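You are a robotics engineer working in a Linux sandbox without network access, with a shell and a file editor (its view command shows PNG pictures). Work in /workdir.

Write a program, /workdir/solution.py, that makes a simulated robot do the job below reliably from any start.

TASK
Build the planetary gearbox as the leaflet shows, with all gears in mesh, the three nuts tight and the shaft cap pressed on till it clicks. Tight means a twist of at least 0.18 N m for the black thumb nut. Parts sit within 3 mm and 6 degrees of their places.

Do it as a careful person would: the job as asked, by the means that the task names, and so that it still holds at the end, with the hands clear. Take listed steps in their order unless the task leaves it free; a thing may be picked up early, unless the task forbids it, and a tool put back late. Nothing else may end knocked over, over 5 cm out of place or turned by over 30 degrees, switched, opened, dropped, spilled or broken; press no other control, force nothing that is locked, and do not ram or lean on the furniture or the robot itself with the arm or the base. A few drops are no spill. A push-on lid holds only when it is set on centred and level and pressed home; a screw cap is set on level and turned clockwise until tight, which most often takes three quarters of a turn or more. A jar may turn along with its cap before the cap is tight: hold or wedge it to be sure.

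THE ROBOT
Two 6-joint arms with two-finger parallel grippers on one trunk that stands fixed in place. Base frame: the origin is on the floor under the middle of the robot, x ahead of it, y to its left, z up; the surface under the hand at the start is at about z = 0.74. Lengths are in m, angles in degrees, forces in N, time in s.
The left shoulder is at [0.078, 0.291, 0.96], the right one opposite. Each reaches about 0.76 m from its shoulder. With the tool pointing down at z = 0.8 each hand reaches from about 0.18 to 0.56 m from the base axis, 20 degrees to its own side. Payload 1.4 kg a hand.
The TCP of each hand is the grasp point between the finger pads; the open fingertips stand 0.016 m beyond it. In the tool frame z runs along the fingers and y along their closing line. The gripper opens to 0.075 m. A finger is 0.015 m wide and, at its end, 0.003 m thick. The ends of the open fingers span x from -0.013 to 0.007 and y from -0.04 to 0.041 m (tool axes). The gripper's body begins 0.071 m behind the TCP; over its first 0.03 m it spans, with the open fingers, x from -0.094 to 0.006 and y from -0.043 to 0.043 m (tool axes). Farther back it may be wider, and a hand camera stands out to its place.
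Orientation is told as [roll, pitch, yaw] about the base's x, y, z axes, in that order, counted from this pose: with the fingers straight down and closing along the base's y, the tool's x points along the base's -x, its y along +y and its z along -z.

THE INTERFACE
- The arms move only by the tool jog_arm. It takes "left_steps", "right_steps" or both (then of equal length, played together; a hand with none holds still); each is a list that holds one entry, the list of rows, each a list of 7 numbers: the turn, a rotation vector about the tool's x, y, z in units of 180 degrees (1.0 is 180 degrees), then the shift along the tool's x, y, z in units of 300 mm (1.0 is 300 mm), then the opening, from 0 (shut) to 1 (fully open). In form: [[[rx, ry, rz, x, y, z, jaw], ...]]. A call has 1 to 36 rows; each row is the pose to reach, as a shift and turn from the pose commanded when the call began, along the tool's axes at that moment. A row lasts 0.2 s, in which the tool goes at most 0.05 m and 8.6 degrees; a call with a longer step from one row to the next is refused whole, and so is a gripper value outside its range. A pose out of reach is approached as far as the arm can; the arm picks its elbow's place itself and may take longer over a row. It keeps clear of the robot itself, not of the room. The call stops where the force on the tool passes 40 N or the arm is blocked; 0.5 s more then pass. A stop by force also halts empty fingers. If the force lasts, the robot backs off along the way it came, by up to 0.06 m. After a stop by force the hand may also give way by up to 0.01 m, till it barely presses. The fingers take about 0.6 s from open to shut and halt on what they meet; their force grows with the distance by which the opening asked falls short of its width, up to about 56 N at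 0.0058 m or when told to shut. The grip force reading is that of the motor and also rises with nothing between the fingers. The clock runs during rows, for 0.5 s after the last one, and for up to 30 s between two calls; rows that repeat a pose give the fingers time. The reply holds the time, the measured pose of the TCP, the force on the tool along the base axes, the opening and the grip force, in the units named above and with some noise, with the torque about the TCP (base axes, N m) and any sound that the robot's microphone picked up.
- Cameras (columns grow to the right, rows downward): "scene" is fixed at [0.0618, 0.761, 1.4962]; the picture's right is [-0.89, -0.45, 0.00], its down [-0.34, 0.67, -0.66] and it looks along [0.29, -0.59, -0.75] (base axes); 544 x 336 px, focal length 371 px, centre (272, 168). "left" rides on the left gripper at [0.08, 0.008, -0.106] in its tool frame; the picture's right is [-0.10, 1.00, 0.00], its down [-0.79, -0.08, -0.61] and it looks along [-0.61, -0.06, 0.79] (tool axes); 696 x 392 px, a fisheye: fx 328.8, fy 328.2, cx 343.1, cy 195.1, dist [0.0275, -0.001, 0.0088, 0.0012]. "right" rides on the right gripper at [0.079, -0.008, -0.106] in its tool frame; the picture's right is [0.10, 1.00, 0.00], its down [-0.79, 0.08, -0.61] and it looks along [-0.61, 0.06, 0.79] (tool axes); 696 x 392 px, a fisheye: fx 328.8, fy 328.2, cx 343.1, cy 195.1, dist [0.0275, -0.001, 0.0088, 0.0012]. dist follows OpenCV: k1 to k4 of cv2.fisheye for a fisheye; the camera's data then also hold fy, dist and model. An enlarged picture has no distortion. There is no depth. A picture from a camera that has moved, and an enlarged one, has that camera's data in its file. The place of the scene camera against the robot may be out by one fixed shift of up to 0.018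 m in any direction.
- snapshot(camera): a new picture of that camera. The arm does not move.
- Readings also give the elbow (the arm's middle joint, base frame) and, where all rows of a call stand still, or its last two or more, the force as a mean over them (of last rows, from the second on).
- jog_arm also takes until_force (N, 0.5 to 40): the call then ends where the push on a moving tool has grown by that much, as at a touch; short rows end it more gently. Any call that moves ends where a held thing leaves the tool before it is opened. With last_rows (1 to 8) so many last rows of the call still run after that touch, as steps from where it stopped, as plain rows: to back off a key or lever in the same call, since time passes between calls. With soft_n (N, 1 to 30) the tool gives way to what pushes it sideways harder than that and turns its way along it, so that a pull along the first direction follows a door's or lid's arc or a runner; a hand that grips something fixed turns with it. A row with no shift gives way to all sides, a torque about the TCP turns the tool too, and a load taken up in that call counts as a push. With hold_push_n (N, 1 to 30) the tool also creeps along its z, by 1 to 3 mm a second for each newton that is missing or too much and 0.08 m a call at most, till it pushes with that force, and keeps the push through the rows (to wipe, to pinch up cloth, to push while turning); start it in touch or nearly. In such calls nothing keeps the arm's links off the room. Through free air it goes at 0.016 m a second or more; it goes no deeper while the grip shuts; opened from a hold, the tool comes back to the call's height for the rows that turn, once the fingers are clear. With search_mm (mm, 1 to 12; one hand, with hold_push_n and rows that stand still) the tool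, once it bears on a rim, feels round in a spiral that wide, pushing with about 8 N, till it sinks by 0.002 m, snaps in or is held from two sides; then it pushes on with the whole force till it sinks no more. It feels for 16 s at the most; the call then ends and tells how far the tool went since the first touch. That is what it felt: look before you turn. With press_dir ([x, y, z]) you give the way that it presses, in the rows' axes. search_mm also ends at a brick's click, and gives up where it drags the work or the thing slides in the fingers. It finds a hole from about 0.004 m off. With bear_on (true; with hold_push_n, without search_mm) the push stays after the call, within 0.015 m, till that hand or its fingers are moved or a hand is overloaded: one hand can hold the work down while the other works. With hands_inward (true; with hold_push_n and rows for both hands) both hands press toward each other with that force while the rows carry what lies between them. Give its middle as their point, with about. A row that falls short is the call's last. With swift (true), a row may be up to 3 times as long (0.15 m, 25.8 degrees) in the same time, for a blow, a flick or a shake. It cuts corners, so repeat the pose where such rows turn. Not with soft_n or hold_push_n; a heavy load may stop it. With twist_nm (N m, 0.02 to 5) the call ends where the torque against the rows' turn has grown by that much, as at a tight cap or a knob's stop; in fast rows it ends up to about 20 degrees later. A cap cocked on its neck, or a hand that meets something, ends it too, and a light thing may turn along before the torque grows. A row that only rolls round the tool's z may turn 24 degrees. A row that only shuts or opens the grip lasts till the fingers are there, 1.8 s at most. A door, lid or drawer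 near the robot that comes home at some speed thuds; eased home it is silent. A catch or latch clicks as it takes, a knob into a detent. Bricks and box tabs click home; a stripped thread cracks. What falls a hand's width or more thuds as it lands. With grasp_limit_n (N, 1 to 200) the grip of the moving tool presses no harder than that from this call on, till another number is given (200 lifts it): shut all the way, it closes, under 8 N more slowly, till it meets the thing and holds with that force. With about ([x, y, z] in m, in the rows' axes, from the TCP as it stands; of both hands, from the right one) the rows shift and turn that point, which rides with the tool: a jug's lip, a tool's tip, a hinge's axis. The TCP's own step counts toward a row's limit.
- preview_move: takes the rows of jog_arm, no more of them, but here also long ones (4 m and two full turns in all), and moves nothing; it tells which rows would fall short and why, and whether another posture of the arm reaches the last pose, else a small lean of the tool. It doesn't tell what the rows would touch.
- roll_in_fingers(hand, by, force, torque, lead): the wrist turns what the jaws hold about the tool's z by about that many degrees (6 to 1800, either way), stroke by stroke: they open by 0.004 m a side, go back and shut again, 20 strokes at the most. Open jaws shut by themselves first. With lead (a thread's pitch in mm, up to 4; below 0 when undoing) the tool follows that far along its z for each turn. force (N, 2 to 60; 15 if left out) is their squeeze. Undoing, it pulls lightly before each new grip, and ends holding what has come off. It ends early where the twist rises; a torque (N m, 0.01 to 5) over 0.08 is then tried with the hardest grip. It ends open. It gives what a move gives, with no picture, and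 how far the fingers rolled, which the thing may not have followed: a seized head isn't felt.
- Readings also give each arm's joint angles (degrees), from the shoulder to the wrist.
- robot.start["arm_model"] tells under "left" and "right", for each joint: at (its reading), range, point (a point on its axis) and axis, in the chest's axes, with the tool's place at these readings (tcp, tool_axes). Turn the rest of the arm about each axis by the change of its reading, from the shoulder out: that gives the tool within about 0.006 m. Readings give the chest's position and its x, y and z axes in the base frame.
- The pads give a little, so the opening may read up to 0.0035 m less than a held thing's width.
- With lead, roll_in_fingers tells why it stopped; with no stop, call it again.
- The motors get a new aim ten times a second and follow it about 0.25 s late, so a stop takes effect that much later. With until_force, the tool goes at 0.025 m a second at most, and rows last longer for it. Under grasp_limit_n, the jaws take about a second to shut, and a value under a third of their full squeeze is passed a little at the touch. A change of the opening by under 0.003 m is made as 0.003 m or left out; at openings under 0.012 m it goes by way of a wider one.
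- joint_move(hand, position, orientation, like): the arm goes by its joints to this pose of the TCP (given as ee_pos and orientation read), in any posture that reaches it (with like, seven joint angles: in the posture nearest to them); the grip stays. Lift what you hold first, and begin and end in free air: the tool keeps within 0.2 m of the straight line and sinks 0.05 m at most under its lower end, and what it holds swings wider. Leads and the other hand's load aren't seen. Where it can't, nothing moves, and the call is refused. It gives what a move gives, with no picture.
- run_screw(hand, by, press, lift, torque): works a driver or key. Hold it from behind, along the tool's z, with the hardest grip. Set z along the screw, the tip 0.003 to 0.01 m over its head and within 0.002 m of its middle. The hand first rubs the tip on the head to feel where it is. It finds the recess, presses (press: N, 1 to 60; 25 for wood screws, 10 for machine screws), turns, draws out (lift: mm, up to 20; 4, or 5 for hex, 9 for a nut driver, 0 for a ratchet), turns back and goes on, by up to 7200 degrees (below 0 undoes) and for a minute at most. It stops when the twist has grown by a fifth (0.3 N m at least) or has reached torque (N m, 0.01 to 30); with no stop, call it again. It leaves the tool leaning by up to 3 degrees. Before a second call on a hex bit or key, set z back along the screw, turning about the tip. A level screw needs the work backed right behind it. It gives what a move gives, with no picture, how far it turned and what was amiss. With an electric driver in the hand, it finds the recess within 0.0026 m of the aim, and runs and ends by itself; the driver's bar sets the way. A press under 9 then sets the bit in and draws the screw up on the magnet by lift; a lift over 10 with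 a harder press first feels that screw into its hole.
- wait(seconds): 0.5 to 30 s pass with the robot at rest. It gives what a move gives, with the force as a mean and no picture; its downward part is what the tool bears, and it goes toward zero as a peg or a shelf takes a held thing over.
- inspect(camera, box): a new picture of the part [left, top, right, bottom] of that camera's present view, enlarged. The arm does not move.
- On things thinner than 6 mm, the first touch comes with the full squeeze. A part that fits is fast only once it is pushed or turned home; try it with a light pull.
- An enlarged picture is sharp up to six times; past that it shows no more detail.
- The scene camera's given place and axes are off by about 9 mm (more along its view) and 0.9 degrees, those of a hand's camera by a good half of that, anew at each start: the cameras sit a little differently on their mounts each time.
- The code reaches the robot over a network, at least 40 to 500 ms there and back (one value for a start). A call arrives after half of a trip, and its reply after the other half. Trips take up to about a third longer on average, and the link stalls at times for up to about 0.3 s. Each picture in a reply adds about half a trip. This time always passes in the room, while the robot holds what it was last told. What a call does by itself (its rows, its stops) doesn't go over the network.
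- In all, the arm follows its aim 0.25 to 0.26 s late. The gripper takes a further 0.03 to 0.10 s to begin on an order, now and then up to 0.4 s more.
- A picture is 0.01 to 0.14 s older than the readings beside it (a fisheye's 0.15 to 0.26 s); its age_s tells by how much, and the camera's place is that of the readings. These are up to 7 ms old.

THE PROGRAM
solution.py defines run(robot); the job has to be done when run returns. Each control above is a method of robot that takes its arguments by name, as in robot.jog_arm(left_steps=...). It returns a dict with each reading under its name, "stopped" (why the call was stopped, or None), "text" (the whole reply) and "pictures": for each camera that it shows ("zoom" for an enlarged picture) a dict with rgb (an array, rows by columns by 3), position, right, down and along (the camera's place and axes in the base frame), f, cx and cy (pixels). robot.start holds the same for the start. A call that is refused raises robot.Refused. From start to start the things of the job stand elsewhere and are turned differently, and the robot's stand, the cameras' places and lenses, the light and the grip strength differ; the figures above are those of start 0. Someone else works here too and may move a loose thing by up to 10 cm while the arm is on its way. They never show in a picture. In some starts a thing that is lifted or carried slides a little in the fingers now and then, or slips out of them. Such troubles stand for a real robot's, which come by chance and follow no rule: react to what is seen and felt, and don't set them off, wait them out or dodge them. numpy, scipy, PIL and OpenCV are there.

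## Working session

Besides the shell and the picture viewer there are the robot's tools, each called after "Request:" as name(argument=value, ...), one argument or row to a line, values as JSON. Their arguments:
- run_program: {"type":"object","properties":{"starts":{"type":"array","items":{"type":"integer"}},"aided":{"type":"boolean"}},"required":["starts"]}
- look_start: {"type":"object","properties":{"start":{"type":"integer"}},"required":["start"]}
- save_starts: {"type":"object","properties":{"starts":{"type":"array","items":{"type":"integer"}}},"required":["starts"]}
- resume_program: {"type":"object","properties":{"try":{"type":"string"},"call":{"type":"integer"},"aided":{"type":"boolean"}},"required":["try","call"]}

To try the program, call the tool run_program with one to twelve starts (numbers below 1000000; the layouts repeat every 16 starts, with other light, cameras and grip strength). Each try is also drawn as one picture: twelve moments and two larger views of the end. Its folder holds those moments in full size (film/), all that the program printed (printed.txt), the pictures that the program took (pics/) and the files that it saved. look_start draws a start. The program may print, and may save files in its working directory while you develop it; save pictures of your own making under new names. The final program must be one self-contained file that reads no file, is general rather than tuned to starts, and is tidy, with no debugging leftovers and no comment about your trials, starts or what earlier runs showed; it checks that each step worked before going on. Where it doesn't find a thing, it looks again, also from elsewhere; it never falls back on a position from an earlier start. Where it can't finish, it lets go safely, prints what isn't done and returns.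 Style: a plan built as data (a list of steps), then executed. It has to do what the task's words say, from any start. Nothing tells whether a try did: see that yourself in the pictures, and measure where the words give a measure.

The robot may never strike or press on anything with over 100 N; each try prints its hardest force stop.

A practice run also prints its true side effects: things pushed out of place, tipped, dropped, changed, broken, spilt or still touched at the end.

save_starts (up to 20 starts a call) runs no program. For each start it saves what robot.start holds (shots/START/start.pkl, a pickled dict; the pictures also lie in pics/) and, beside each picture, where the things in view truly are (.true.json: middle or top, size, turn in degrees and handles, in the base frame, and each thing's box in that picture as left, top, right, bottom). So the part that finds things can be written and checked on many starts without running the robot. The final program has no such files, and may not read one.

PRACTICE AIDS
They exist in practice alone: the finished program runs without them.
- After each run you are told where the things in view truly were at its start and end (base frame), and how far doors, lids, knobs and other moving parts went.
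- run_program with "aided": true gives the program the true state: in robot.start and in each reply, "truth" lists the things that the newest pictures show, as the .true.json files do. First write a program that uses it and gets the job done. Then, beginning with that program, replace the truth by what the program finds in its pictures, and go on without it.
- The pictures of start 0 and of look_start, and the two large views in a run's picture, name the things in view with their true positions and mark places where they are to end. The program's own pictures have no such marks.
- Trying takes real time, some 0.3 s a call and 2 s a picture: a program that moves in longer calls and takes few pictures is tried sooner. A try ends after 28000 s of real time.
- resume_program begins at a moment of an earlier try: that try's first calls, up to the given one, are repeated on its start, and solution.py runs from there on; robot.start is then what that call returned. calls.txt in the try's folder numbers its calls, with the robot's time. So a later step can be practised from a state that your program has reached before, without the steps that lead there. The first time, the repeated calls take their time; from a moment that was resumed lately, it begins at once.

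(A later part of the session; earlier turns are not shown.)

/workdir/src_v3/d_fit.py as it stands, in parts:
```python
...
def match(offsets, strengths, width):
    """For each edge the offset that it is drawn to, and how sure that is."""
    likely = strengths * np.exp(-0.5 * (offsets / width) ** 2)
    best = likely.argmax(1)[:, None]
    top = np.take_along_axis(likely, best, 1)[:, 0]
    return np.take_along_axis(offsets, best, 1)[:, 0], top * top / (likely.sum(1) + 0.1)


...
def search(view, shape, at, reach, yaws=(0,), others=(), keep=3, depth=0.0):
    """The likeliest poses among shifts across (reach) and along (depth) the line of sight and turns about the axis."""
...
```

```bash
cd /workdir; cat src/j_*.py src/k_*.py src/m_*.py
```

```text
# ------------------------------------------------------------------ taking parts and putting them in their seats

IN_HAND = [0.5, 0.5, 0.4, 0.7, 0.7, 1.5]
SLID = [3, 3, 3, 5, 5, 5]
SEATED = [0.3, 0.3, 0.25, 0.3, 0.3, 0.3]
UNSEATED = [0.5, 0.5, 6, 3, 3, 10]
TURNING = ("red carrier", "yellow carrier", "planet", "sun", "crank", "nut", "cap")
HOPS = [(0, 0), (0, 0), (-2, 0), (2, 0), (0, 2), (0, -2), (-4, 0), (4, 0)]  # ahead and aside, where a hole is missed
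ANY_YAW = range(0, 360, 15)
SLOW = 12.0
AWKWARD = 3.5  # the cost of a way from which a detour is considered


class Workshop(Scene):
    """The moves that the building is made of."""

    def __init__(self, robot, kinds):
        super().__init__(robot, kinds)
        self.seated, self.vacant = [], []

    def rise(self, arm, level=SAFE):
        tool = arm.at()
        if tool[2, 3] < level - 2:
            arm.move(shifted(tool, UP * (level - tool[2, 3])), stride=SLOW, rest=2)
            arm.take_bearings()

    def grasp(self, arm, body, grip):
        """Looks at a part from just above, goes down and shuts the fingers on it."""
        self.use(arm).opening = grip.opening
        planned, clear = body.at(), UP * (body.shape.height - grip.tips + 12)
        self.travel(arm, shifted(planned @ grip.hold, clear + 12 * UP), rest=2)
        if not self.track(arm, self.view_of(arm, body, 25), body, PUSHED):
            self.locate(body, PUSHED)
            raise Trouble(f"the {body.kind} isn't seen where it was")
        tool = body.at() @ grip.hold
        if norm(difference(tool, planned @ grip.hold)) > 14 or headroom(tool, grip.opening, Room(self.things()).points, 0.0) > 2.5:
            raise Trouble(f"the {body.kind} doesn't lie as it did")
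        arm.move(shifted(tool, clear), tool, stride=8, rest=2, until_force=30)
        if arm.at()[2, 3] > tool[2, 3] + 5:
            self.note_snags(arm)
            raise Trouble(f"the fingers met something beside the {body.kind}")
        arm.set_opening(0)
        if not arm.holds(grip.width):
            self.belief.loosen(body.slot, PUSHED)
            if arm.gap > grip.width:
                self.note_snags(arm)
            raise Trouble(f"the grip on the {body.kind} missed")

    def note_snags(self, arm):
        """Keeps later grips away from where the fingertips stand."""
        for along, side in itertools.product((-4, 5), (-1, 1)):
            snag = Body(self.belief, "snag")
            snag.anchor = upright(apply(arm.at(), (along, side * (arm.gap / 2 + 1), 16)) - snag.shape.height * UP)
            self.snags.append(snag)

    def take(self, way):
        self.grasp(way.arm, way.body, way.grip)
        if way.body.parent is None and way.body is not self.base:
            self.vacant.append((way.body.at(), way.body.shape.radius))
        way.body.gripped(way.arm, apply(way.grip.hold, NIP), IN_HAND)
        way.arm.load, way.arm.grip = way.body, way.grip

    def carry(self, arm, to):
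        """Takes the held part up over all things, and across until it hangs over a pose."""
        over_all = TABLE + SHAFT_TOP + 12
        self.rise(arm, arm.at()[2, 3] + over_all - arm.load.at()[2, 3])
        self.travel(arm, shifted(to, UP * (over_all - to[2, 3])) @ inverse(arm.load.local()), rest=2)

    def let_go(self, arm, host, at, sigmas):
        body, arm.load = arm.load, None
        arm.set_opening(arm.grip.width + OPEN_TO_LEAVE)
        body.attach(host, at, sigmas)
        self.rise(arm)

    def spare_seats(self, body):
        """The places on the table where parts have lain that are free and have room for this one."""
        others = [other for other in self.bodies if other is not body]
        return [Seat(None, home[:3, 3], ANY_YAW if radius > body.shape.radius + 5 else [yaw_of(home)], home[2, 3])
                for home, radius in self.vacant if radius >= body.shape.radius
                and not any(norm(other.at()[:2, 3] - home[:2, 3]) < min(radius, other.shape.radius) + 15 for other in others)]

    def put_aside(self, arm, seats):
        """Sets the held part down on the table, in the easiest of some places."""
        body = arm.load
        room = Room(self.things(but=body))
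        rated = [(*room.landing(arm, inverse(body.local()), arm.grip.width, seat), seat) for seat in seats]
        cost, yaw, _, seat = min(rated, key=lambda entry: entry[0], default=(np.inf, 0, 0, None))
        if cost == np.inf:
            raise Trouble(f"there is no place to put the {body.kind} down")
        self.carry(arm, seat.at(yaw))
        arm.move(seat.at(yaw, 14) @ inverse(body.local()), stride=20)
        arm.move(seat.at(yaw, -1) @ inverse(body.local()), stride=3, rest=2, until_force=20)
        self.let_go(arm, None, seat.at(yaw), [3, 3, 1, 0.2, 0.2, 5])

    def free_spot(self, wish):
        """The place nearest to a wish where the base has bare table all round it, or None."""
        self.travel(self.use(self.left), self.vantage(self.left, wish, 350), rest=2)
        overview = Overview(self.left)
        hues = cv2.medianBlur(overview.rgb, 9) + 1.0
        hues /= hues.sum(2, keepdims=True)
        from_base = norm(GROUND[..., :2] - self.base.at()[:2, 3])
        around = overview.valid & (np.abs(from_base - 92) < 6)
        if not around.any():
            return None
        bare = (overview.valid & (norm(hues - np.median(hues[around], axis=0)) < 0.04)) | (from_base < 88)
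        room = CELL * cv2.distanceTransform(bare.astype(np.uint8), cv2.DIST_L2, 5)
        best = np.unravel_index((norm(GROUND - wish) + 6 * np.maximum(92 - room, 0)).argmin(), room.shape)
        return GROUND[best] if room[best] > 80 else None

    def stand_base(self):
        """Sets the base down near the arms, turned so that its posts are least in the left hand's way."""
        at = self.base.at()
        wish = np.array([max(min(body.at()[0, 3] for body in self.bodies) + 35, 330), at[1, 3], TABLE])
        spot = self.free_spot(wish) if at[0, 3] > wish[0] + 25 else None
        place = at[:3, 3] if spot is None else np.r_[spot[:2], at[2, 3]]
        turn = wrap(self.left.bearing(place) + 30 - yaw_of(at), 60)
        if norm(place - at[:3, 3]) < 15 and abs(turn) < 10:
            return
        way, = ways_to([Seat(None, place, [yaw_of(at) + turn], place[2])], self.arms, self.things(), [self.base])
        if way.cost == np.inf:
            raise Trouble("the base is out of reach")
        self.take(way)
        arm, end = way.arm, way.seat.at(way.yaw) @ way.grip.hold
        arm.move(shifted(arm.at(), 14 * UP), stride=5)
        arm.move(shifted(end, 12 * UP), stride=SLOW, swing=4)
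        arm.move(end, stride=3, rest=2)
        at = self.base.at()
        self.let_go(arm, None, upright(np.r_[at[:2, 3], place[2]], yaw_of(at)), [4, 4, 1, 0.15, 0.15, 3])
        if not self.locate(self.base, PUSHED):
            raise Trouble("the base didn't get where it was to go")

    def watch(self, arm, seat, body):
        """Takes one picture of the gearbox and a part. Returns whether the part was seen."""
        for part in self.seated:
            self.belief.loosen(part.slot, [0.05, 0.05, 0, 0, 0, 1.0 if part.kind in TURNING else 0.05])
        self.belief.loosen(self.base.slot, [0.3, 0.3, 0, 0, 0, 0.2])
        middle = 0.65 * apply(body.at(), UP * body.shape.height / 3) + 0.35 * apply(self.base.at(), 40 * UP)
        view = arm.look(middle, 80)
        if not self.track(arm, view, self.base, PUSHED):
            raise Trouble("the gearbox isn't seen where it was")
        if seat.host is not self.base:
            self.track(arm, view, seat.host, [0, 0, 0, 0, 0, 15])
        return self.track(arm, view, body, SLID if body is arm.load else UNSEATED)

    def line_up(self, arm, seat, yaw, above):
        """Brings the held part to a height over its seat, looking and correcting until it is there."""
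        body = arm.load
        for attempt in range(4):
            if not self.watch(arm, seat, body):
                raise Trouble(f"the {body.kind} isn't seen in the hand")
            miss = difference(body.at(), seat.at(yaw, above))
            dlog("miss", miss)
            if norm(miss[:2]) < 0.9 + 0.2 * attempt and -2.5 < miss[2] < 4.5 and norm(miss[3:]) < 2:
                return
            if attempt:
                arm.take_bearings(0.7)
            goal = seat.at(yaw, above) @ inverse(body.local())
            arm.move(shifted(goal, UP * max(miss[2], 0)), goal, stride=SLOW, rest=3)

    def insert(self, arm, seat):
        """Carries the held part over its seat and slides it on as far as the hand can follow. Returns its yaw."""
        body = arm.load
        cost, yaw, above = Room(self.things(but=body)).landing(arm, inverse(body.local()), arm.grip.width, seat)
        if cost == np.inf:
            raise Trouble(f"the {body.kind} can't be brought to its seat as it is held")

        def tool(height, turn=0.0):
            return seat.at(yaw + turn, height) @ inverse(body.local())

        def lower(height, *stations, **options):
            """Whether the part gets down to a height."""
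            arm.move(*stations, rest=2, until_force=28, **options)
            dlog("lower", height, difference(body.at(), seat.at(yaw, height)))
            return difference(body.at(), seat.at(yaw, height))[2] < 3

        self.carry(arm, seat.at(yaw))
        entered = max(above, seat.depth() - 8)
        for ahead, aside in HOPS:
            self.line_up(arm, seat, yaw, seat.depth() + 5)
            hop = spin(UP * angles_of(arm.at())[0]) @ (ahead, aside, 0)
            if lower(entered, shifted(tool(seat.depth() + 3), hop), shifted(tool(entered - 1), hop), stride=2.5):
                break
            arm.move(shifted(arm.aim(), UP * (seat.depth() + 7 - entered)), stride=5, rest=2)
            arm.take_bearings()
        else:
            raise Trouble(f"the {body.kind} doesn't slide on")
        if entered > above + 1:
            self.belief.loosen(body.slot, [1, 1, 0.5, 0.5, 0.5, 0.5])
            self.watch(arm, seat, body)
            dlog("entered", difference(body.at(), seat.at(yaw, entered)))
            if not lower(above, tool(above), stride=5) and body.kind in TURNING:
                lower(above, *(tool(above + 2, turn) for turn in (-6, 6, -12, 12, 0)), tool(above), swing=3)
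        return yaw

    def sits(self, arm, seat, body):
        """Whether a part is seen to be down in its seat."""
        if not self.watch(arm, seat, body) and not self.locate(body, UNSEATED):
            return False
        miss = difference(body.at(), seat.at(yaw_of(body.local())))
        dlog("sits", body.kind, miss)
        return norm(miss[:2]) < 2.5 and -4 < miss[2] < 2.2 and norm(miss[3:5]) < 6

    def detour(self, body, direct):
        """A way to a spare place from which a part gets to its seat more easily than it does now, or None."""
        def to_go(way, at):
            return min(way.cost, 20 + norm(at[:2, 3] - direct.seat.at(0)[:2, 3]) / 25)

        others, least, best = self.things(but=body), to_go(direct, body.at()) - 1.5, None
        for way in ways_to(self.spare_seats(body), self.arms, self.things(), [body]):
            if 0.3 * way.cost < least:
                there = Body(Belief(), body.kind)
                there.anchor = way.seat.at(way.yaw)
                cost = 0.3 * way.cost + to_go(*ways_to([direct.seat], self.arms, [*others, there], [there]), there.at())
                if cost < least:
                    least, best = cost, way
        return best

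    def way_for(self, kind, seats):
        """The way to the hardest of some seats, after moving a part to a better place if that helps."""
        for detours_left in (2, 1, 0):
            loose = [body for body in self.bodies if body.kind == kind and body not in self.seated]
            loose = [body for body in loose if body.parent] or loose
            way = max(ways_to(seats, self.arms, self.things(), loose), key=lambda way: way.cost)
            body = way.body or min(loose, key=lambda body: norm(body.at()[:2, 3] - self.base.at()[:2, 3]))
            detour = self.detour(body, way) if way.cost > AWKWARD and detours_left else None
            dlog("WAY", way.arm and (way.arm.side, way.grip.tilt, way.grip.opening), "cost %.1f" % way.cost, detour and ("DETOUR", detour.arm.side, detour.grip.tilt, detour.seat.place, detour.cost))
            if detour is None:
                break
            self.take(detour)
            self.put_aside(detour.arm, [detour.seat._replace(yaws=[detour.yaw])])
        if way.cost == np.inf:
            self.snags.clear()
            self.locate(body, PUSHED)
            raise Trouble(f"there is no way to bring the {kind} to its seat")
        return way

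    def fit(self, kind, seats_of):
        """Takes a part of a kind and puts it into one of its seats that is still free."""
        self.find(kind)
        way = self.way_for(kind, [seat for seat in seats_of(self) if all(norm(body.at()[:3, 3] - seat.at(0)[:3, 3]) > 9
                                                                         for body in self.seated if body.kind == kind)])
        arm, body, seat = way.arm, way.body, way.seat
        self.take(way)
        arm.heard.clear()
        yaw = self.insert(arm, seat)
        self.let_go(arm, seat.host, seat.at(yaw), np.add(SEATED, [0, 0, 0, 0, 0, 4 if kind in TURNING else 0]))
        if not self.sits(arm, seat, body):
            raise Trouble(f"the {kind} doesn't sit in its seat")
        self.seated.append(body)
        body.seat = seat
        if kind not in TURNING:
            self.base.shape = self.base.shape.joined(body.shape, upright(seat.place))
            self.bodies.remove(body)

    def recover(self):
        """After a trouble: gets the hands empty and up, and makes sure of the gearbox."""
        arm = self.working
        if arm.load and not arm.holds(arm.grip.width):
            body, arm.load = arm.load, None
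            body.attach(None, upright((*body.at()[:2, 3], TABLE), yaw_of(body.at())), UNKNOWN_PLACE)
            self.lose(body)
        if arm.load:
            self.put_aside(arm, self.spare_seats(arm.load))
        if arm.opening == 0:
            arm.set_opening(arm.gap + OPEN_TO_LEAVE)
        self.rise(arm)
        if self.base in self.missing or not self.locate(self.base, PUSHED):
            self.find("base")

    def leave(self):
        """Puts down what is held and takes the hands clear."""
        arm = self.working
        try:
            if arm.load and arm.holds(arm.grip.width):
                self.put_aside(arm, self.spare_seats(arm.load))
        except Trouble as trouble:
            print(trouble)
        arm.load = None
        arm.set_opening(arm.gap + OPEN_TO_LEAVE)
        self.rise(arm)
        self.park(arm)
# ------------------------------------------------------------------ nuts and cap

THREAD, PITCH = 6.0, 1.0  # how far a nut runs down its post, and how far in a turn
TWIST = 0.3  # N m
STROKE_STEP, LONGEST_STROKE, LAST_STROKES = 7.5, 165.0, 30.0
BEAR_DOWN = 11.0  # how far below a nut the hand aims to hold the gearbox still with its weight
OPEN_TO_SWING = 20.0


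class Fitter(Workshop):
    """Adds the moves that make things fast."""

    def best_stroke(self, nut):
        """The arm, the grip and the falling yaws of the longest stroke round a nut."""
        room, seat = Room(self.things(but=nut)), nut.seat
        xy, _, width, tips = GRIPS["nut"][0]
        strokes = []
        for arm, tilt in itertools.product(self.arms, TILTS[:5]):
            grip = Grip(xy, 90, width, tips, tilt, OPEN_TO_SWING)
            yaws = arm.bearing(seat.at(0)[:3, 3]) - yaw_of(seat.at(0)) + np.arange(LONGEST_STROKE / 2, -90, -STROKE_STEP)
            free = [room.rate(arm, seat.at(yaw, -THREAD) @ grip.hold, grip.opening, 0.5)[0] < 2 for yaw in yaws]
            for is_free, run in itertools.groupby(zip(free, yaws), key=lambda pair: pair[0]):
                run = [yaw for _, yaw in run]
                if is_free and len(run) > 4:
                    strokes.append((len(run) - abs(tilt - 10) / 6 + (arm is self.working), arm, grip, run))
        if not strokes:
            raise Trouble("no hand has room to turn the nut")
        return max(strokes, key=lambda stroke: stroke[0])[1:]

    def tighten(self):
        """Turns the last nut down its thread, stroke by stroke, until it twice withstands the twist."""
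        nut = self.seated[-1]
        seat, (arm, grip, yaws) = nut.seat, self.best_stroke(nut)
        dlog("STROKE", arm.side, grip.tilt, yaws[0], yaws[-1])

        def tool(yaw, above=0.0):
            return seat.at(yaw, nut.local()[2, 3] - seat.place[2] + above) @ grip.hold

        self.use(arm).opening = grip.opening
        self.travel(arm, tool(yaws[0], 25), rest=2)
        self.watch(arm, seat, nut)
        arm.move(tool(yaws[0]), stride=8, rest=2)
        withstood = 0
        for stroke in itertools.count():
            arm.set_opening(0)
            if not arm.holds(grip.width):
                raise Trouble("the grip on the nut missed")
            to_go = 360 * THREAD / PITCH - nut.wound
            last = withstood or to_go < 2 * STROKE_STEP
            if last:
                arm.move(tool(yaws[0], -BEAR_DOWN), stride=4, rest=2)
            ahead = [yaw for yaw in yaws[1:] if yaws[0] - yaw < (LAST_STROKES + 1 if last else to_go)]
            reply = arm.move(*(tool(yaw, -BEAR_DOWN if last else -1.5) for yaw in ahead),
                             swing=4 if last else 8, dwell=0, twist_nm=TWIST)
            turn = wrap(-yaw_of(inverse(seat.at(yaws[0])) @ arm.at() @ inverse(grip.hold)) - 90) + 90
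            withstood = withstood + 1 if reply["stopped"] else 0
            dlog("stroke", stroke, "to go %.0f" % to_go, "by %.1f" % turn, withstood, reply["stopped"], nut.local()[2, 3])
            nut.wound += turn
            nut.anchor = nut.anchor @ upright(-UP * PITCH * turn / 360, -turn)
            back = [tool(yaw) for yaw in np.linspace(yaws[0] - turn, yaws[0], int(abs(turn) / 21) + 2)]
            arm.follow([*back[:1] * (3 if last else 0), grip.opening, *back[1:]], rest=2, swift=True)
            arm.take_bearings()
            if last or stroke % 4 == 3:
                before = yaw_of(self.base.at())
                self.belief.loosen(nut.slot, [0, 0, 0.3, 0, 0, 9])
                self.watch(arm, seat, nut)
                withstood += wrap(before - yaw_of(self.base.at())) > 4
                if norm(difference(arm.aim(), tool(yaws[0]))) > 3:
                    arm.move(tool(yaws[0]), stride=8, rest=2)
            if withstood >= 2 or to_go < -540:
                break
        self.rise(arm)
        dlog("tight at", nut.local()[:3, 3])
        if withstood < 2 or nut.local()[2, 3] > seat.place[2] - THREAD + 1.5:
            raise Trouble("the nut doesn't come tight")

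    def clicked(self):
        return any("snap" in sound or "click" in sound for arm in self.arms for sound in arm.heard)

    def press_cap(self):
        """Presses the cap, which rests on the shaft, straight down until it clicks."""
        cap = self.seated[-1]
        if self.clicked():
            return
        for _, _, arm, grip in takings(self.arms, self.bodies, [cap], TAKES[0])[:1]:
            self.grasp(arm, cap, grip)
            held = arm.at()
            for depth in (10, 16, 22):
                if not self.clicked():
                    arm.move(shifted(held, -depth * UP), stride=2.5, rest=3)
            arm.follow([*arm.line(arm.aim(), held, 5, 7), held, grip.width + OPEN_TO_LEAVE], rest=0)
            self.rise(arm)
        if not self.clicked():
            raise Trouble("the cap hasn't clicked")
# ------------------------------------------------------------------ the plan

BETWEEN_POSTS = [a + b for a in THIRDS for b in (47, 60, 73)]


def on_posts(z):
    return lambda shop: [Seat(shop.base, np.r_[polar(POST_CIRCLE, a), z], ANY_YAW, POST_TOP) for a in THIRDS]


def on_shaft(z, yaws=ANY_YAW):
    return lambda shop: [Seat(shop.base, z * UP, yaws, SHAFT_TOP)]


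def over_posts(z):
    return lambda shop: [Seat(shop.base, z * UP, THIRDS, POST_TOP)]


def last_seated(shop, kind):
    return [body for body in shop.seated if body.kind == kind][-1]


def on_pins(kind, z):
    """Planets on a carrier's pins, turned so that their teeth meet the gaps of the ring."""
    def seats(shop):
        host = last_seated(shop, kind)
        phase = -3 * yaw_of(host.local())
        return [Seat(host, np.r_[polar(PIN_CIRCLE, a), z], phase + np.arange(0, 360, 30), z + 18, True) for a in THIRDS]
    return seats


def between_planets(kind, z):
    """A sun gear on the shaft, turned so that its teeth meet the gaps of a carrier's planets."""
    return lambda shop: [Seat(shop.base, z * UP, 4 * yaw_of(last_seated(shop, kind).local()) + np.arange(0, 360, 30), SHAFT_TOP, True)]


def on_hexagon(shop):
    return [Seat(last_seated(shop, "sun"), 36 * UP, range(30, 360, 60), 47)]


PLAN = [  # what is done, by which move, and with what
    ("finding the parts", Fitter.survey),
    ("standing the base within reach", Fitter.stand_base),
    *3 * [("a spacer on a post", Fitter.fit, "spacer", on_posts(14))],
    ("the red carrier on the shaft", Fitter.fit, "red carrier", on_shaft(14, BETWEEN_POSTS)),
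    ("the lower ring gear", Fitter.fit, "ring", over_posts(24)),
    *3 * [("a lower planet", Fitter.fit, "planet", on_pins("red carrier", 10))],
    ("the yellow carrier", Fitter.fit, "yellow carrier", between_planets("red carrier", 24)),
    ("the upper ring gear", Fitter.fit, "ring", over_posts(52)),
    *3 * [("an upper planet", Fitter.fit, "planet", on_pins("yellow carrier", 28))],
    ("the sun gear", Fitter.fit, "sun", between_planets("yellow carrier", 52)),
    ("the bridge", Fitter.fit, "bridge", over_posts(80)),
    *3 * [("a nut on a post", Fitter.fit, "nut", on_posts(94)), ("tightening a nut", Fitter.tighten)],
    ("the crank", Fitter.fit, "crank", on_hexagon),
    ("the cap on the shaft", Fitter.fit, "cap", on_shaft(99.5)),
    ("pressing the cap home", Fitter.press_cap),
]
KIT = ["base", *(step[2] for step in PLAN if step[1] is Fitter.fit)]
```

```bash
cd /workdir; cat f1.py ed.py lg.py t16.py; ls runs | tail -8
```

```text
def fix(shop):
    shop.__class__=Fitter
    shop.trays=[]; shop.snags=[]
    shop.sizes={k:shop.belief.add([SIZE_ERROR])[0] for k in SHAPES}
    for a in shop.arms: a.command=a.reading
    for b in list(shop.seated):
        if b.kind not in TURNING:
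            p=b.local()[:3,3]; z={'spacer':14,'ring':24 if p[2]<40 else 52,'bridge':80}[b.kind]
            xy=min((polar(62,a) for a in THIRDS),key=lambda q:norm(q-p[:2])) if b.kind=='spacer' else (0,0)
            shop.base.shape=shop.base.shape.joined(b.shape,upright((*xy,z))); shop.bodies.remove(b)
    for b in [b for b in shop.bodies if b.kind=='nut']: b.attach(None,shifted(b.at(),UP*(744-b.at()[2,3])),[3,3,1,.2,.2,5])
    shop.vacant=[(upright((x,y,744)),17.2) for x in (337,405) for y in (-12,-80,-148)]+[(upright((505,-170,744),8),71),(upright((341,321,744),8),39),(upright((360,480,744),8),71)]; shop.k=23
    for a in shop.arms: a.trim=np.zeros(3); a.heard=[]; a.grip=None; a.adrift=False
    for b in shop.bodies+shop.seated: b.met=True; b.seat=None; b.wound=0.0
    for a in shop.arms: shop.find_tray(shop.use(a),HOME_SPOTS[a.side])
def sub(f,a,b):
    f='/workdir/'+f; s=open(f).read(); assert s.count(a)==1,(f,a,s.count(a)); open(f,'w').write(s.replace(a,b))
def between(f,a,b,new):
    """replace from the start of a up to (not including) b"""
    f='/workdir/'+f; s=open(f).read(); i=s.index(a); j=s.index(b,i+1) if b else len(s); open(f,'w').write(s[:i]+new+s[j:])
"""lg.py RUN [-s] [from to]  compact log; -s = summary lines only"""
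import sys,re,glob
a=sys.argv[1:]; short='-s' in a; a=[x for x in a if x!='-s']
run=sorted(glob.glob(f'/workdir/runs/{a[0]}*'))[-1]; lo=int(a[1]) if len(a)>1 else 0; hi=int(a[2]) if len(a)>2 else 1e9
for l in open(run+'/dev.txt'):
    m=re.match(r'\[(\d+) ',l)
    if not m or not lo<=int(m[1])<=hi: continue
    if short and ('jog_arm' in l and 'stop' not in l.lower() and 'sound' not in l.lower() or re.search(r'\] +(fit \d+ .* score (0\.[6-9]|1\.)|(left|right) errors|[a-z ]+ \[.*yaw)',l)): continue
    l=re.sub(r' +',' ',l.replace('jog_arm ','').replace(', ',' ').replace('[ ','[').replace("'",'')); l=re.sub(r' \(\d+\.\ds\)','',l); l=re.sub(r'(\.\d)\d(?=[ \]])',r'\1',l) if ' fit ' not in l and ' T [' not in l else l
    print(l.rstrip()[:260])
from load import *
import json,os
dlog=lambda *a:None
class Counting: pass
def restore(name):
    class U(pickle.Unpickler):
        def persistent_load(s,p): return None if p[0]=='robot' else SHAPES[p[1]] if p[0]=='shape' else globals()[p[1]]
    return U(open(name,'rb')).load()[0]
def pic(run,name):
    p=json.load(open(f'runs/{run}/pics/{name}.json')); p['rgb']=cv2.imread(f'runs/{run}/pics/{name}.png')[...,::-1].copy(); return p
def true_cam(arm,p):
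    arm.reading=camera_of(p)@inverse(arm.mount); return arm.camera()
def undist(arm,p,f=420,size=(900,760)):
    cam=true_cam(arm,p); u,v=np.meshgrid(np.arange(size[0])-size[0]/2,np.arange(size[1])-size[1]/2)
    pts=apply(cam,np.dstack([u/f,v/f,np.ones_like(u)])*100); px=arm.pixels(pts).astype('f')
    return View(cv2.remap(p['rgb'],px,None,cv2.INTER_CUBIC,borderMode=cv2.BORDER_REPLICATE),f,size[0]/2,size[1]/2,cam)
if __name__=='__main__':
    ims=[]
    for run in ('027_start20','027_start21','027_start22'):
        shop=restore(sorted(glob.glob(f'runs/{run}/state_01*'))[0])
        for fn in sorted(glob.glob(f'runs/{run}/pics/0[0-6]*_[lr]*.json'))[2:5]:
            name=os.path.basename(fn)[:-5]; arm=shop.left if 'left' in name else shop.right
            v=undist(arm,pic(run,name)); im=np.ascontiguousarray(v.rgb[...,::-1].astype(np.uint8)); cv2.putText(im,run+name,(5,30),0,1,(255,255,255),2); ims.append(im)
    mont(ims,3,'v/m.png',0.6)
def zoom_of(run,call):
    ins=[int(l.split()[0]) for l in open(f'runs/{run}/calls.txt') if l.split()[-1:]==['inspect']]
    zs=sorted((os.path.basename(z)[:-5] for z in glob.glob(f'runs/{run}/pics/*zoom.json')),key=lambda z:int(z.split('_')[0]))
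    assert len(ins)==len(zs),(len(ins),len(zs))
    return pic(run,zs[ins.index(call)])
def state_near(run,call):
    return restore(min(glob.glob(f'runs/{run}/state_*'),key=lambda s:abs(int(s.split('_c')[-1][:-4])-call)))
def logged_fits(run,kind):
    import re
    for l in open(f'runs/{run}/dev.txt'):
        m=re.match(r'\[(\d+) \d+s\] fit (\d+) (\w) (.*) score ([\d.]+) n (\d+) d \[(.*)\] at \[(.*)\] yaw (\S+)',l)
        if m and m[4]==kind: yield int(m[1]),m[3],float(m[5]),np.array(m[8].split(),float),float(m[9])
def view_at(run,call,side,shop=None):
    shop=shop or state_near(run,call); arm=shop.left if side=='l' else shop.right; p=zoom_of(run,call)
    return View(p['rgb'],p['f'],p['cx'],p['cy'],true_cam(arm,p)),arm,shop
033_start25
033_start26
033_start27
033_start28
033_start29
033_start34
033_start36
033_start37
```

```bash
cd /workdir; cp -r src src_v4; cat t25.py; python t25.py 033 '' 2>&1 | tail -40 | cut -c1-200
```

```text
import re,glob,sys,numpy as np
np.set_printoptions(precision=1,suppress=True)
pat=sys.argv[2]
for run in sorted(glob.glob(f'runs/{sys.argv[1]}*')):
    step='';miss=None;F=None;first=True
    for l in open(run+'/dev.txt'):
        if ' STEP ' in l: step=l.split('STEP')[1].strip(); hop=0
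        m=re.search(r'\] miss \[(.*)\]',l)
        if m: miss=np.array(m[1].split(),float); first=True
        m=re.search(r'jog_arm.*\] (\[.*\]) F (\[.*?\])',l)
        if m: F=np.array(eval(m[2])); ori=eval(m[1])
        m=re.match(r'\[(\d+) .*\] lower (\S+) \[(.*)\]',l)
        if m and re.search(pat,step) and (first or len(sys.argv)>3):
            d=np.array(m[3].split(),float); first=False
            print(run[-7:],m[1],step[:22],'h%.0f'%float(m[2]),'BLOCK' if d[2]>=3 else '     ','miss',miss[[0,1,2,5]],'low',d[[0,1,2,5]],'F',F[2],'ori',np.round(ori))
start36 100 2 a spacer on a post h78       miss [ 0.6 -0.6 -0.   0.1] low [-0.5 -0.3 -0.6  0.2] F 2.0 ori [  2.  -7. -35.]
start36 115 3 a spacer on a post h78       miss [-0.8  0.7 -0.1 -0.1] low [ 0.4 -0.1 -0.9  0.1] F 0.2 ori [ 2. -8. -6.]
start36 130 4 a spacer on a post h78       miss [-0.2  0.7 -0.2 -0.1] low [-0.3  0.7 -1.1 -0.1] F 1.7 ori [ 3. -9. 24.]
start36 149 5 the red carrier on t h88       miss [-0.9  0.1 -1.  -0.2] low [ 1.1 -0.1 -0.  -0.2] F 1.2 ori [  -2.    1. -113.]
start36 164 6 the lower ring gear h68       miss [0.9 0.3 0.1 0.6] low [-0.7  0.3  0.4  0.3] F 1.3 ori [  4. -11.  50.]
start36 179 7 a lower planet h10       miss [-0.5 -0.6  1.9  0.3] low [-0.   0.8 -0.2  0.3] F 1.7 ori [ 3. -8. 14.]
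start36 196 8 a lower planet h10       miss [-0.2 -0.7 -0.1  0.1] low [-0.1 -0.5 -1.8  0.2] F 1.7 ori [  0. -16. -45.]
start36 217 9 a lower planet h10       miss [-1.   0.5  0.5  0.3] low [ 0.5 -1.3 -1.2 -0.1] F 0.3 ori [ -1. -12.  60.]
start36 234 10 the yellow carrier h78       miss [ 0.4 -0.9  2.3  0. ] low [0.1 0.3 0.9 0.1] F 0.7 ori [  3. -10.  42.]
start36 249 11 the upper ring gear h40       miss [-0.3  1.   1.2  0.2] low [0.  0.8 0.1 0.1] F 0.7 ori [ 4. -8.  6.]
start36 266 12 an upper planet h10       miss [-0.   0.9 -0.4 -0. ] low [ 0.2 -0.4  0.7  0. ] F 2.3 ori [  3. -18. -12.]
start36 287 13 an upper planet h10       miss [ 0.2 -1.   0.6 -0.2] low [-0.2  1.1 -0.9  0.1] F 1.6 ori [ -2. -21.  96.]
start36 305 14 an upper planet h10       miss [-0.6  0.8  1.4 -0. ] low [ 0.7 -1.1 -0.8  0. ] F -0.1 ori [ -1. -12.  52.]
start36 323 15 the sun gear h50       miss [ 0.3  0.3 -1.  -0.3] low [ 0.6 -0.3 -1.5 -0.3] F -1.1 ori [  1. -23.   7.]
start36 340 16 the bridge h12       miss [ 0.3 -0.1 -1.1  0.1] low [-0.1  1.1 -1.   0.1] F 0.8 ori [  1. -12.  -4.]
start36 359 17 a nut on a post h0       miss [-0.2  0.1 -1.8  0.1] low [ 0.5 -1.1  1.6  0.1] F 2.4 ori [ -1. -31.  56.]
start36 444 19 a nut on a post h0       miss [-0.7  0.   0.4 -0.2] low [ 1.3 -0.9 -1.4 -0.2] F 0.7 ori [  1. -12.  69.]
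start36 538 21 a nut on a post h0       miss [-0.7  0.8 -0.5 -0.2] low [-0.3 -0.9 -0.7 -0.2] F 2.6 ori [ -1. -12.  48.]
start36 623 23 the crank h3       miss [-1.  -0.2  2.4 -0.3] low [ 0.7 -0.6 -0.4 -0.4] F 1.1 ori [  1. -22.  11.]
start36 651 24 the cap on the shaf h2       miss [ 0.1 -0.6 -0.7  0.1] low [-0.1 -0.8 -1.7  0.2] F 1.5 ori [  1.  -8. -18.]
start37 114 2 a spacer on a post h78       miss [ 0.8 -0.6  1.2  0.2] low [-0.1 -0.1 -0.2  0.1] F 1.1 ori [  0. -12.   9.]
start37 136 3 a spacer on a post h78       miss [-0.1  0.   0.4  0. ] low [ 0.1 -1.6  0.3 -0.1] F 0.9 ori [   1.   -8. -111.]
start37 152 4 a spacer on a post h78       miss [ 0.7  0.7  0.3 -0. ] low [ 0.3 -0.4 -0.2 -0.1] F 1.6 ori [  1. -10. -51.]
start37 167 5 the red carrier on t h88       miss [ 1.  -0.1  1.3  0.2] low [-0.1 -0.2  0.8  0.1] F 1.2 ori [  2. -21. -51.]
start37 187 6 the lower ring gear  h68       miss [-0.4 -0.7  1.9  0. ] low [-1.2  1.1  0.2  0.1] F 0.1 ori [  0. -11. -49.]
start37 202 7 a lower planet h10       miss [0.2 0.2 3.9 0.1] low [ 0.2 -0.1 -0.2  0.1] F 1.1 ori [ -0. -12.  10.]
start37 219 8 a lower planet h10       miss [ 0.3 -0.2 -0.2 -0. ] low [-1.6 -0.1  0.1 -0.2] F 1.8 ori [ -1. -21.  69.]
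start37 237 9 a lower planet h10       miss [-0.2 -0.8  0.2  0.2] low [0.2 0.2 0.2 0.1] F 1.8 ori [  1. -20. -53.]
start37 252 10 the yellow carrier h78       miss [-0.9  0.1  1.1 -0.2] low [ 0.3 -0.6 -0.7  0.3] F 0.6 ori [ -0. -12.  14.]
start37 269 11 the upper ring gear h40       miss [-0.   0.4 -0.8  0.3] low [ 0.7  0.8 -1.2  0.3] F 0.0 ori [  1. -22.  11.]
start37 286 12 an upper planet h10       miss [ 0.8 -0.7  0.9  0.1] low [ 1.3  0.9 -1.4  0.1] F 0.7 ori [   1.  -27. -105.]
start37 301 13 an upper planet h10       miss [0.2 0.8 1.9 0.3] low [ 0.1  0.7 -0.2  0.2] F 0.9 ori [ -2. -30.  19.]
start37 328 14 an upper planet h10       miss [ 0.1 -0.9  2.6  0. ] low [-0.5 -0.5  0.7 -0.1] F 0.5 ori [  1. -11. -42.]
start37 355 15 the sun gear h50       miss [ 0.4 -0.5  0.6 -0.1] low [-0.3  0.2 -1.6 -0. ] F 0.4 ori [  0. -12. -12.]
start37 371 16 the bridge h12       miss [ 0.5 -0.8 -0.1 -0.3] low [ 0.1  0.3  0.6 -0.2] F -0.8 ori [  0. -26.   7.]
start37 389 17 a nut on a post h0       miss [ 0.5 -1.   0.7 -0. ] low [ 0.6 -0.1 -0.5 -0.1] F 1.0 ori [  0. -27. -97.]
start37 480 19 a nut on a post h0       miss [-0.4 -1.  -0.5 -0.1] low [ 1.6  0.2 -1.  -0.1] F 4.4 ori [  0.  -9. -97.]
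start37 563 21 a nut on a post h0       miss [-0.4  0.3 -1.4 -0.1] low [-0.3  1.1  0.7  0. ] F 2.0 ori [ -1. -27.  22.]
start37 683 23 the crank 4 h3       miss [ 0.5  0.3 -0.5 -0.5] low [-0.9  0.9 -1.2 -0. ] F 2.1 ori [  1. -11. -90.]
start37 711 24 the cap on the shaf h2       miss [ 0.1 -0.1  0.9  0.4] low [ 0.3  0.5 -0.3 -0.2] F 1.7 ori [   1.   -9. -116.]
```

```bash
cd /workdir; cat t21.py | head -40; grep -h 'sits' runs/033_*/dev.txt | awk '{print $4,$5}' | sort | uniq -c | head -0; python - <<'E'
import glob,re,numpy as np,collections
d=collections.defaultdict(list)
for f in glob.glob('/workdir/runs/033_*/dev.txt'):
    for l in open(f):
        m=re.match(r'\[\d+ \d+s\] sits (.*) \[(.*)\]',l)
        if m: d[m[1]].append(np.array(m[2].split(),float))
np.set_printoptions(precision=2,suppress=True,linewidth=200)
for k,v in d.items():
    v=np.array(v); print(k,len(v),'min',v.min(0)[:5],'max',v.max(0)[:5])
E
```

```text
from t19 import *
ims=[]
for run in ('033_start29','033_start25'):
    shop,vs=tips_views(run)
    for arm,view in vs:
        slopes=shop.belief.slopes(lambda: inverse(arm.camera())@arm.at(),arm.mount_error)
        before=slopes@shop.belief.spread@slopes.T+spread_of((0.5,0.3,0.5),0.8); tips=Fingertips(75)
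        fits=[refine(view,tips,at,arm.at(),before,reach=2.5) for at in search(view,tips,arm.at(),20,depth=18,keep=6)]
        print(run,arm.side,[(round(float(f.score),2),np.round(difference(f.at,arm.at())[:3]).astype(int).tolist()) for f in fits[:4]])
        f=max(fits,key=lambda f:f.score)
        im=draw(view,[(tips,f.at)]); ims.append(im[250:600])
mont(ims,2,'v/m.png',1.0)
spacer 30 min [-0.32 -0.28 -0.09 -0.04 -0.06] max [0.39 0.38 0.12 0.06 0.05]
red carrier 10 min [-0.23 -0.21 -0.03 -0.12 -0.04] max [0.23 0.2  0.09 0.13 0.08]
ring 19 min [-0.34 -0.31 -0.2  -0.14 -0.22] max [0.27 0.44 0.12 0.03 0.12]
planet 54 min [-0.24 -0.49 -1.65 -3.86 -0.19] max [0.26 0.31 0.16 0.14 0.13]
yellow carrier 9 min [-0.28 -0.29 -0.04 -0.2  -0.05] max [0.45 0.33 0.2  0.12 0.1 ]
sun 9 min [-0.1  -0.25 -0.07 -0.13 -0.1 ] max [0.33 0.31 0.14 0.12 0.12]
bridge 9 min [-0.15 -0.17 -0.01 -0.1  -0.22] max [0.38 0.29 0.09 0.14 0.16]
nut 27 min [-0.35 -0.31 -0.21 -0.13 -0.11] max [0.37 0.25 0.13 0.07 0.04]
crank 9 min [-0.01 -0.3   0.01 -0.32  0.05] max [0.22 0.29 0.22 0.15 0.32]
cap 10 min [-0.61 -0.68  0.14 -8.96 -4.69] max [0.41 0.62 3.81 0.15 0.88]
```

```bash
cd /workdir; python t25.py 033 '' all | python -c "
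import sys,re,numpy as np
rows=[]
for l in sys.stdin:
    m=re.search(r'low \[(.*?)\] F (\S+)',l); z=float(m[1].split()[2]); F=float(m[2])
    rows.append((z+0.3*F,z,F,l[:46]))
rows.sort(reverse=True)
for r in rows[:42]: print('%.1f z %.1f F %.1f %s'%r)
print(len(rows))
"
```

```text
11.4 z 5.0 F 21.2 start23 235 8 a lower planet h10 BLOCK miss [-
10.8 z 7.0 F 12.8 start34 965 23 the crank h3 BLOCK miss [ 0.4  
10.7 z 6.8 F 13.0 start24 675 23 the crank h3 BLOCK miss [ 0.4 -
10.4 z 6.5 F 12.9 start24 683 23 the crank h3 BLOCK miss [-0.9 -
10.3 z 4.9 F 18.1 start23 206 8 a lower planet h10 BLOCK miss [-
10.3 z 7.2 F 10.4 start29 249 9 a lower planet h0 BLOCK miss [-1
10.3 z 4.9 F 18.0 start29 237 9 a lower planet h10 BLOCK miss [-
10.2 z 5.0 F 17.4 start23 216 8 a lower planet h10 BLOCK miss [-
10.2 z 6.5 F 12.3 start24 690 23 the crank h3 BLOCK miss [ 0.6  
10.1 z 6.4 F 12.2 start24 678 23 the crank h3 BLOCK miss [ 0.1 -
9.9 z 6.2 F 12.5 start24 697 23 the crank h3 BLOCK miss [ 0.2 -
9.9 z 6.1 F 12.7 start34 942 23 the crank h3 BLOCK miss [-0.8 -
9.8 z 6.6 F 10.6 start34 955 23 the crank h3 BLOCK miss [ 0.7  
9.7 z 6.2 F 11.6 start34 934 23 the crank h3 BLOCK miss [ 0.  -
9.7 z 5.3 F 14.6 start34 144 3 a spacer on a post h78 BLOCK mis
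9.6 z 6.1 F 11.6 start24 704 23 the crank h3 BLOCK miss [ 0.2  
9.5 z 5.9 F 12.1 start24 707 23 the crank h3 BLOCK miss [ 0.2 -
9.5 z 3.9 F 18.7 start23 255 8 a lower planet h10 BLOCK miss [-
9.5 z 5.8 F 12.3 start34 937 23 the crank h3 BLOCK miss [-0.6 -
9.5 z 5.7 F 12.6 start24 716 23 the crank h3 BLOCK miss [-0.5  
9.3 z 6.0 F 11.1 start34 952 23 the crank h3 BLOCK miss [-0.1  
9.2 z 6.4 F 9.2 start34 947 23 the crank h3 BLOCK miss [-0.8  
9.2 z 5.8 F 11.2 start34 987 23 the crank 1 h3 BLOCK miss [-0.2
9.0 z 5.5 F 11.6 start34 929 23 the crank h3 BLOCK miss [-0.1  
9.0 z 4.9 F 13.6 start23 225 8 a lower planet h10 BLOCK miss [-
8.2 z 5.7 F 8.5 start26 706 24 the cap on the shaf h0 BLOCK mi
8.1 z 5.7 F 8.0 start26 708 24 the cap on the shaf h0 BLOCK mi
7.6 z 4.0 F 11.9 start24 777 24 the cap on the shaf h2 BLOCK mi
7.2 z 4.2 F 10.1 start23 240 8 a lower planet h10 BLOCK miss [ 
6.2 z 2.1 F 13.7 start24 366 14 an upper planet h0       miss [
6.0 z 3.3 F 9.1 start26 690 24 the cap on the shaf h2 BLOCK mi
5.6 z 3.1 F 8.2 start23 245 8 a lower planet h10 BLOCK miss [-
5.4 z 3.1 F 7.8 start26 693 24 the cap on the shaf h2 BLOCK mi
5.4 z 3.2 F 7.2 start26 696 24 the cap on the shaf h2 BLOCK mi
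5.2 z 3.0 F 7.4 start26 699 24 the cap on the shaf h2 BLOCK mi
5.2 z 3.8 F 4.6 start23 413 16 the bridge h12 BLOCK miss [-0.1
4.5 z 2.9 F 5.5 start26 704 24 the cap on the shaf h2       mi
3.6 z 3.2 F 1.2 start24 397 15 the sun gear h0 BLOCK miss [-0.
3.2 z 2.9 F 0.9 start23 188 7 a lower planet h4       miss [ 0
3.0 z 2.6 F 1.4 start24 756 24 the cap on the shaf h0       mi
3.0 z 2.8 F 0.7 start24 294 10 the yellow carrier h0       mis
2.9 z 2.1 F 2.6 start24 780 24 the cap on the shaf h2       mi
382
```

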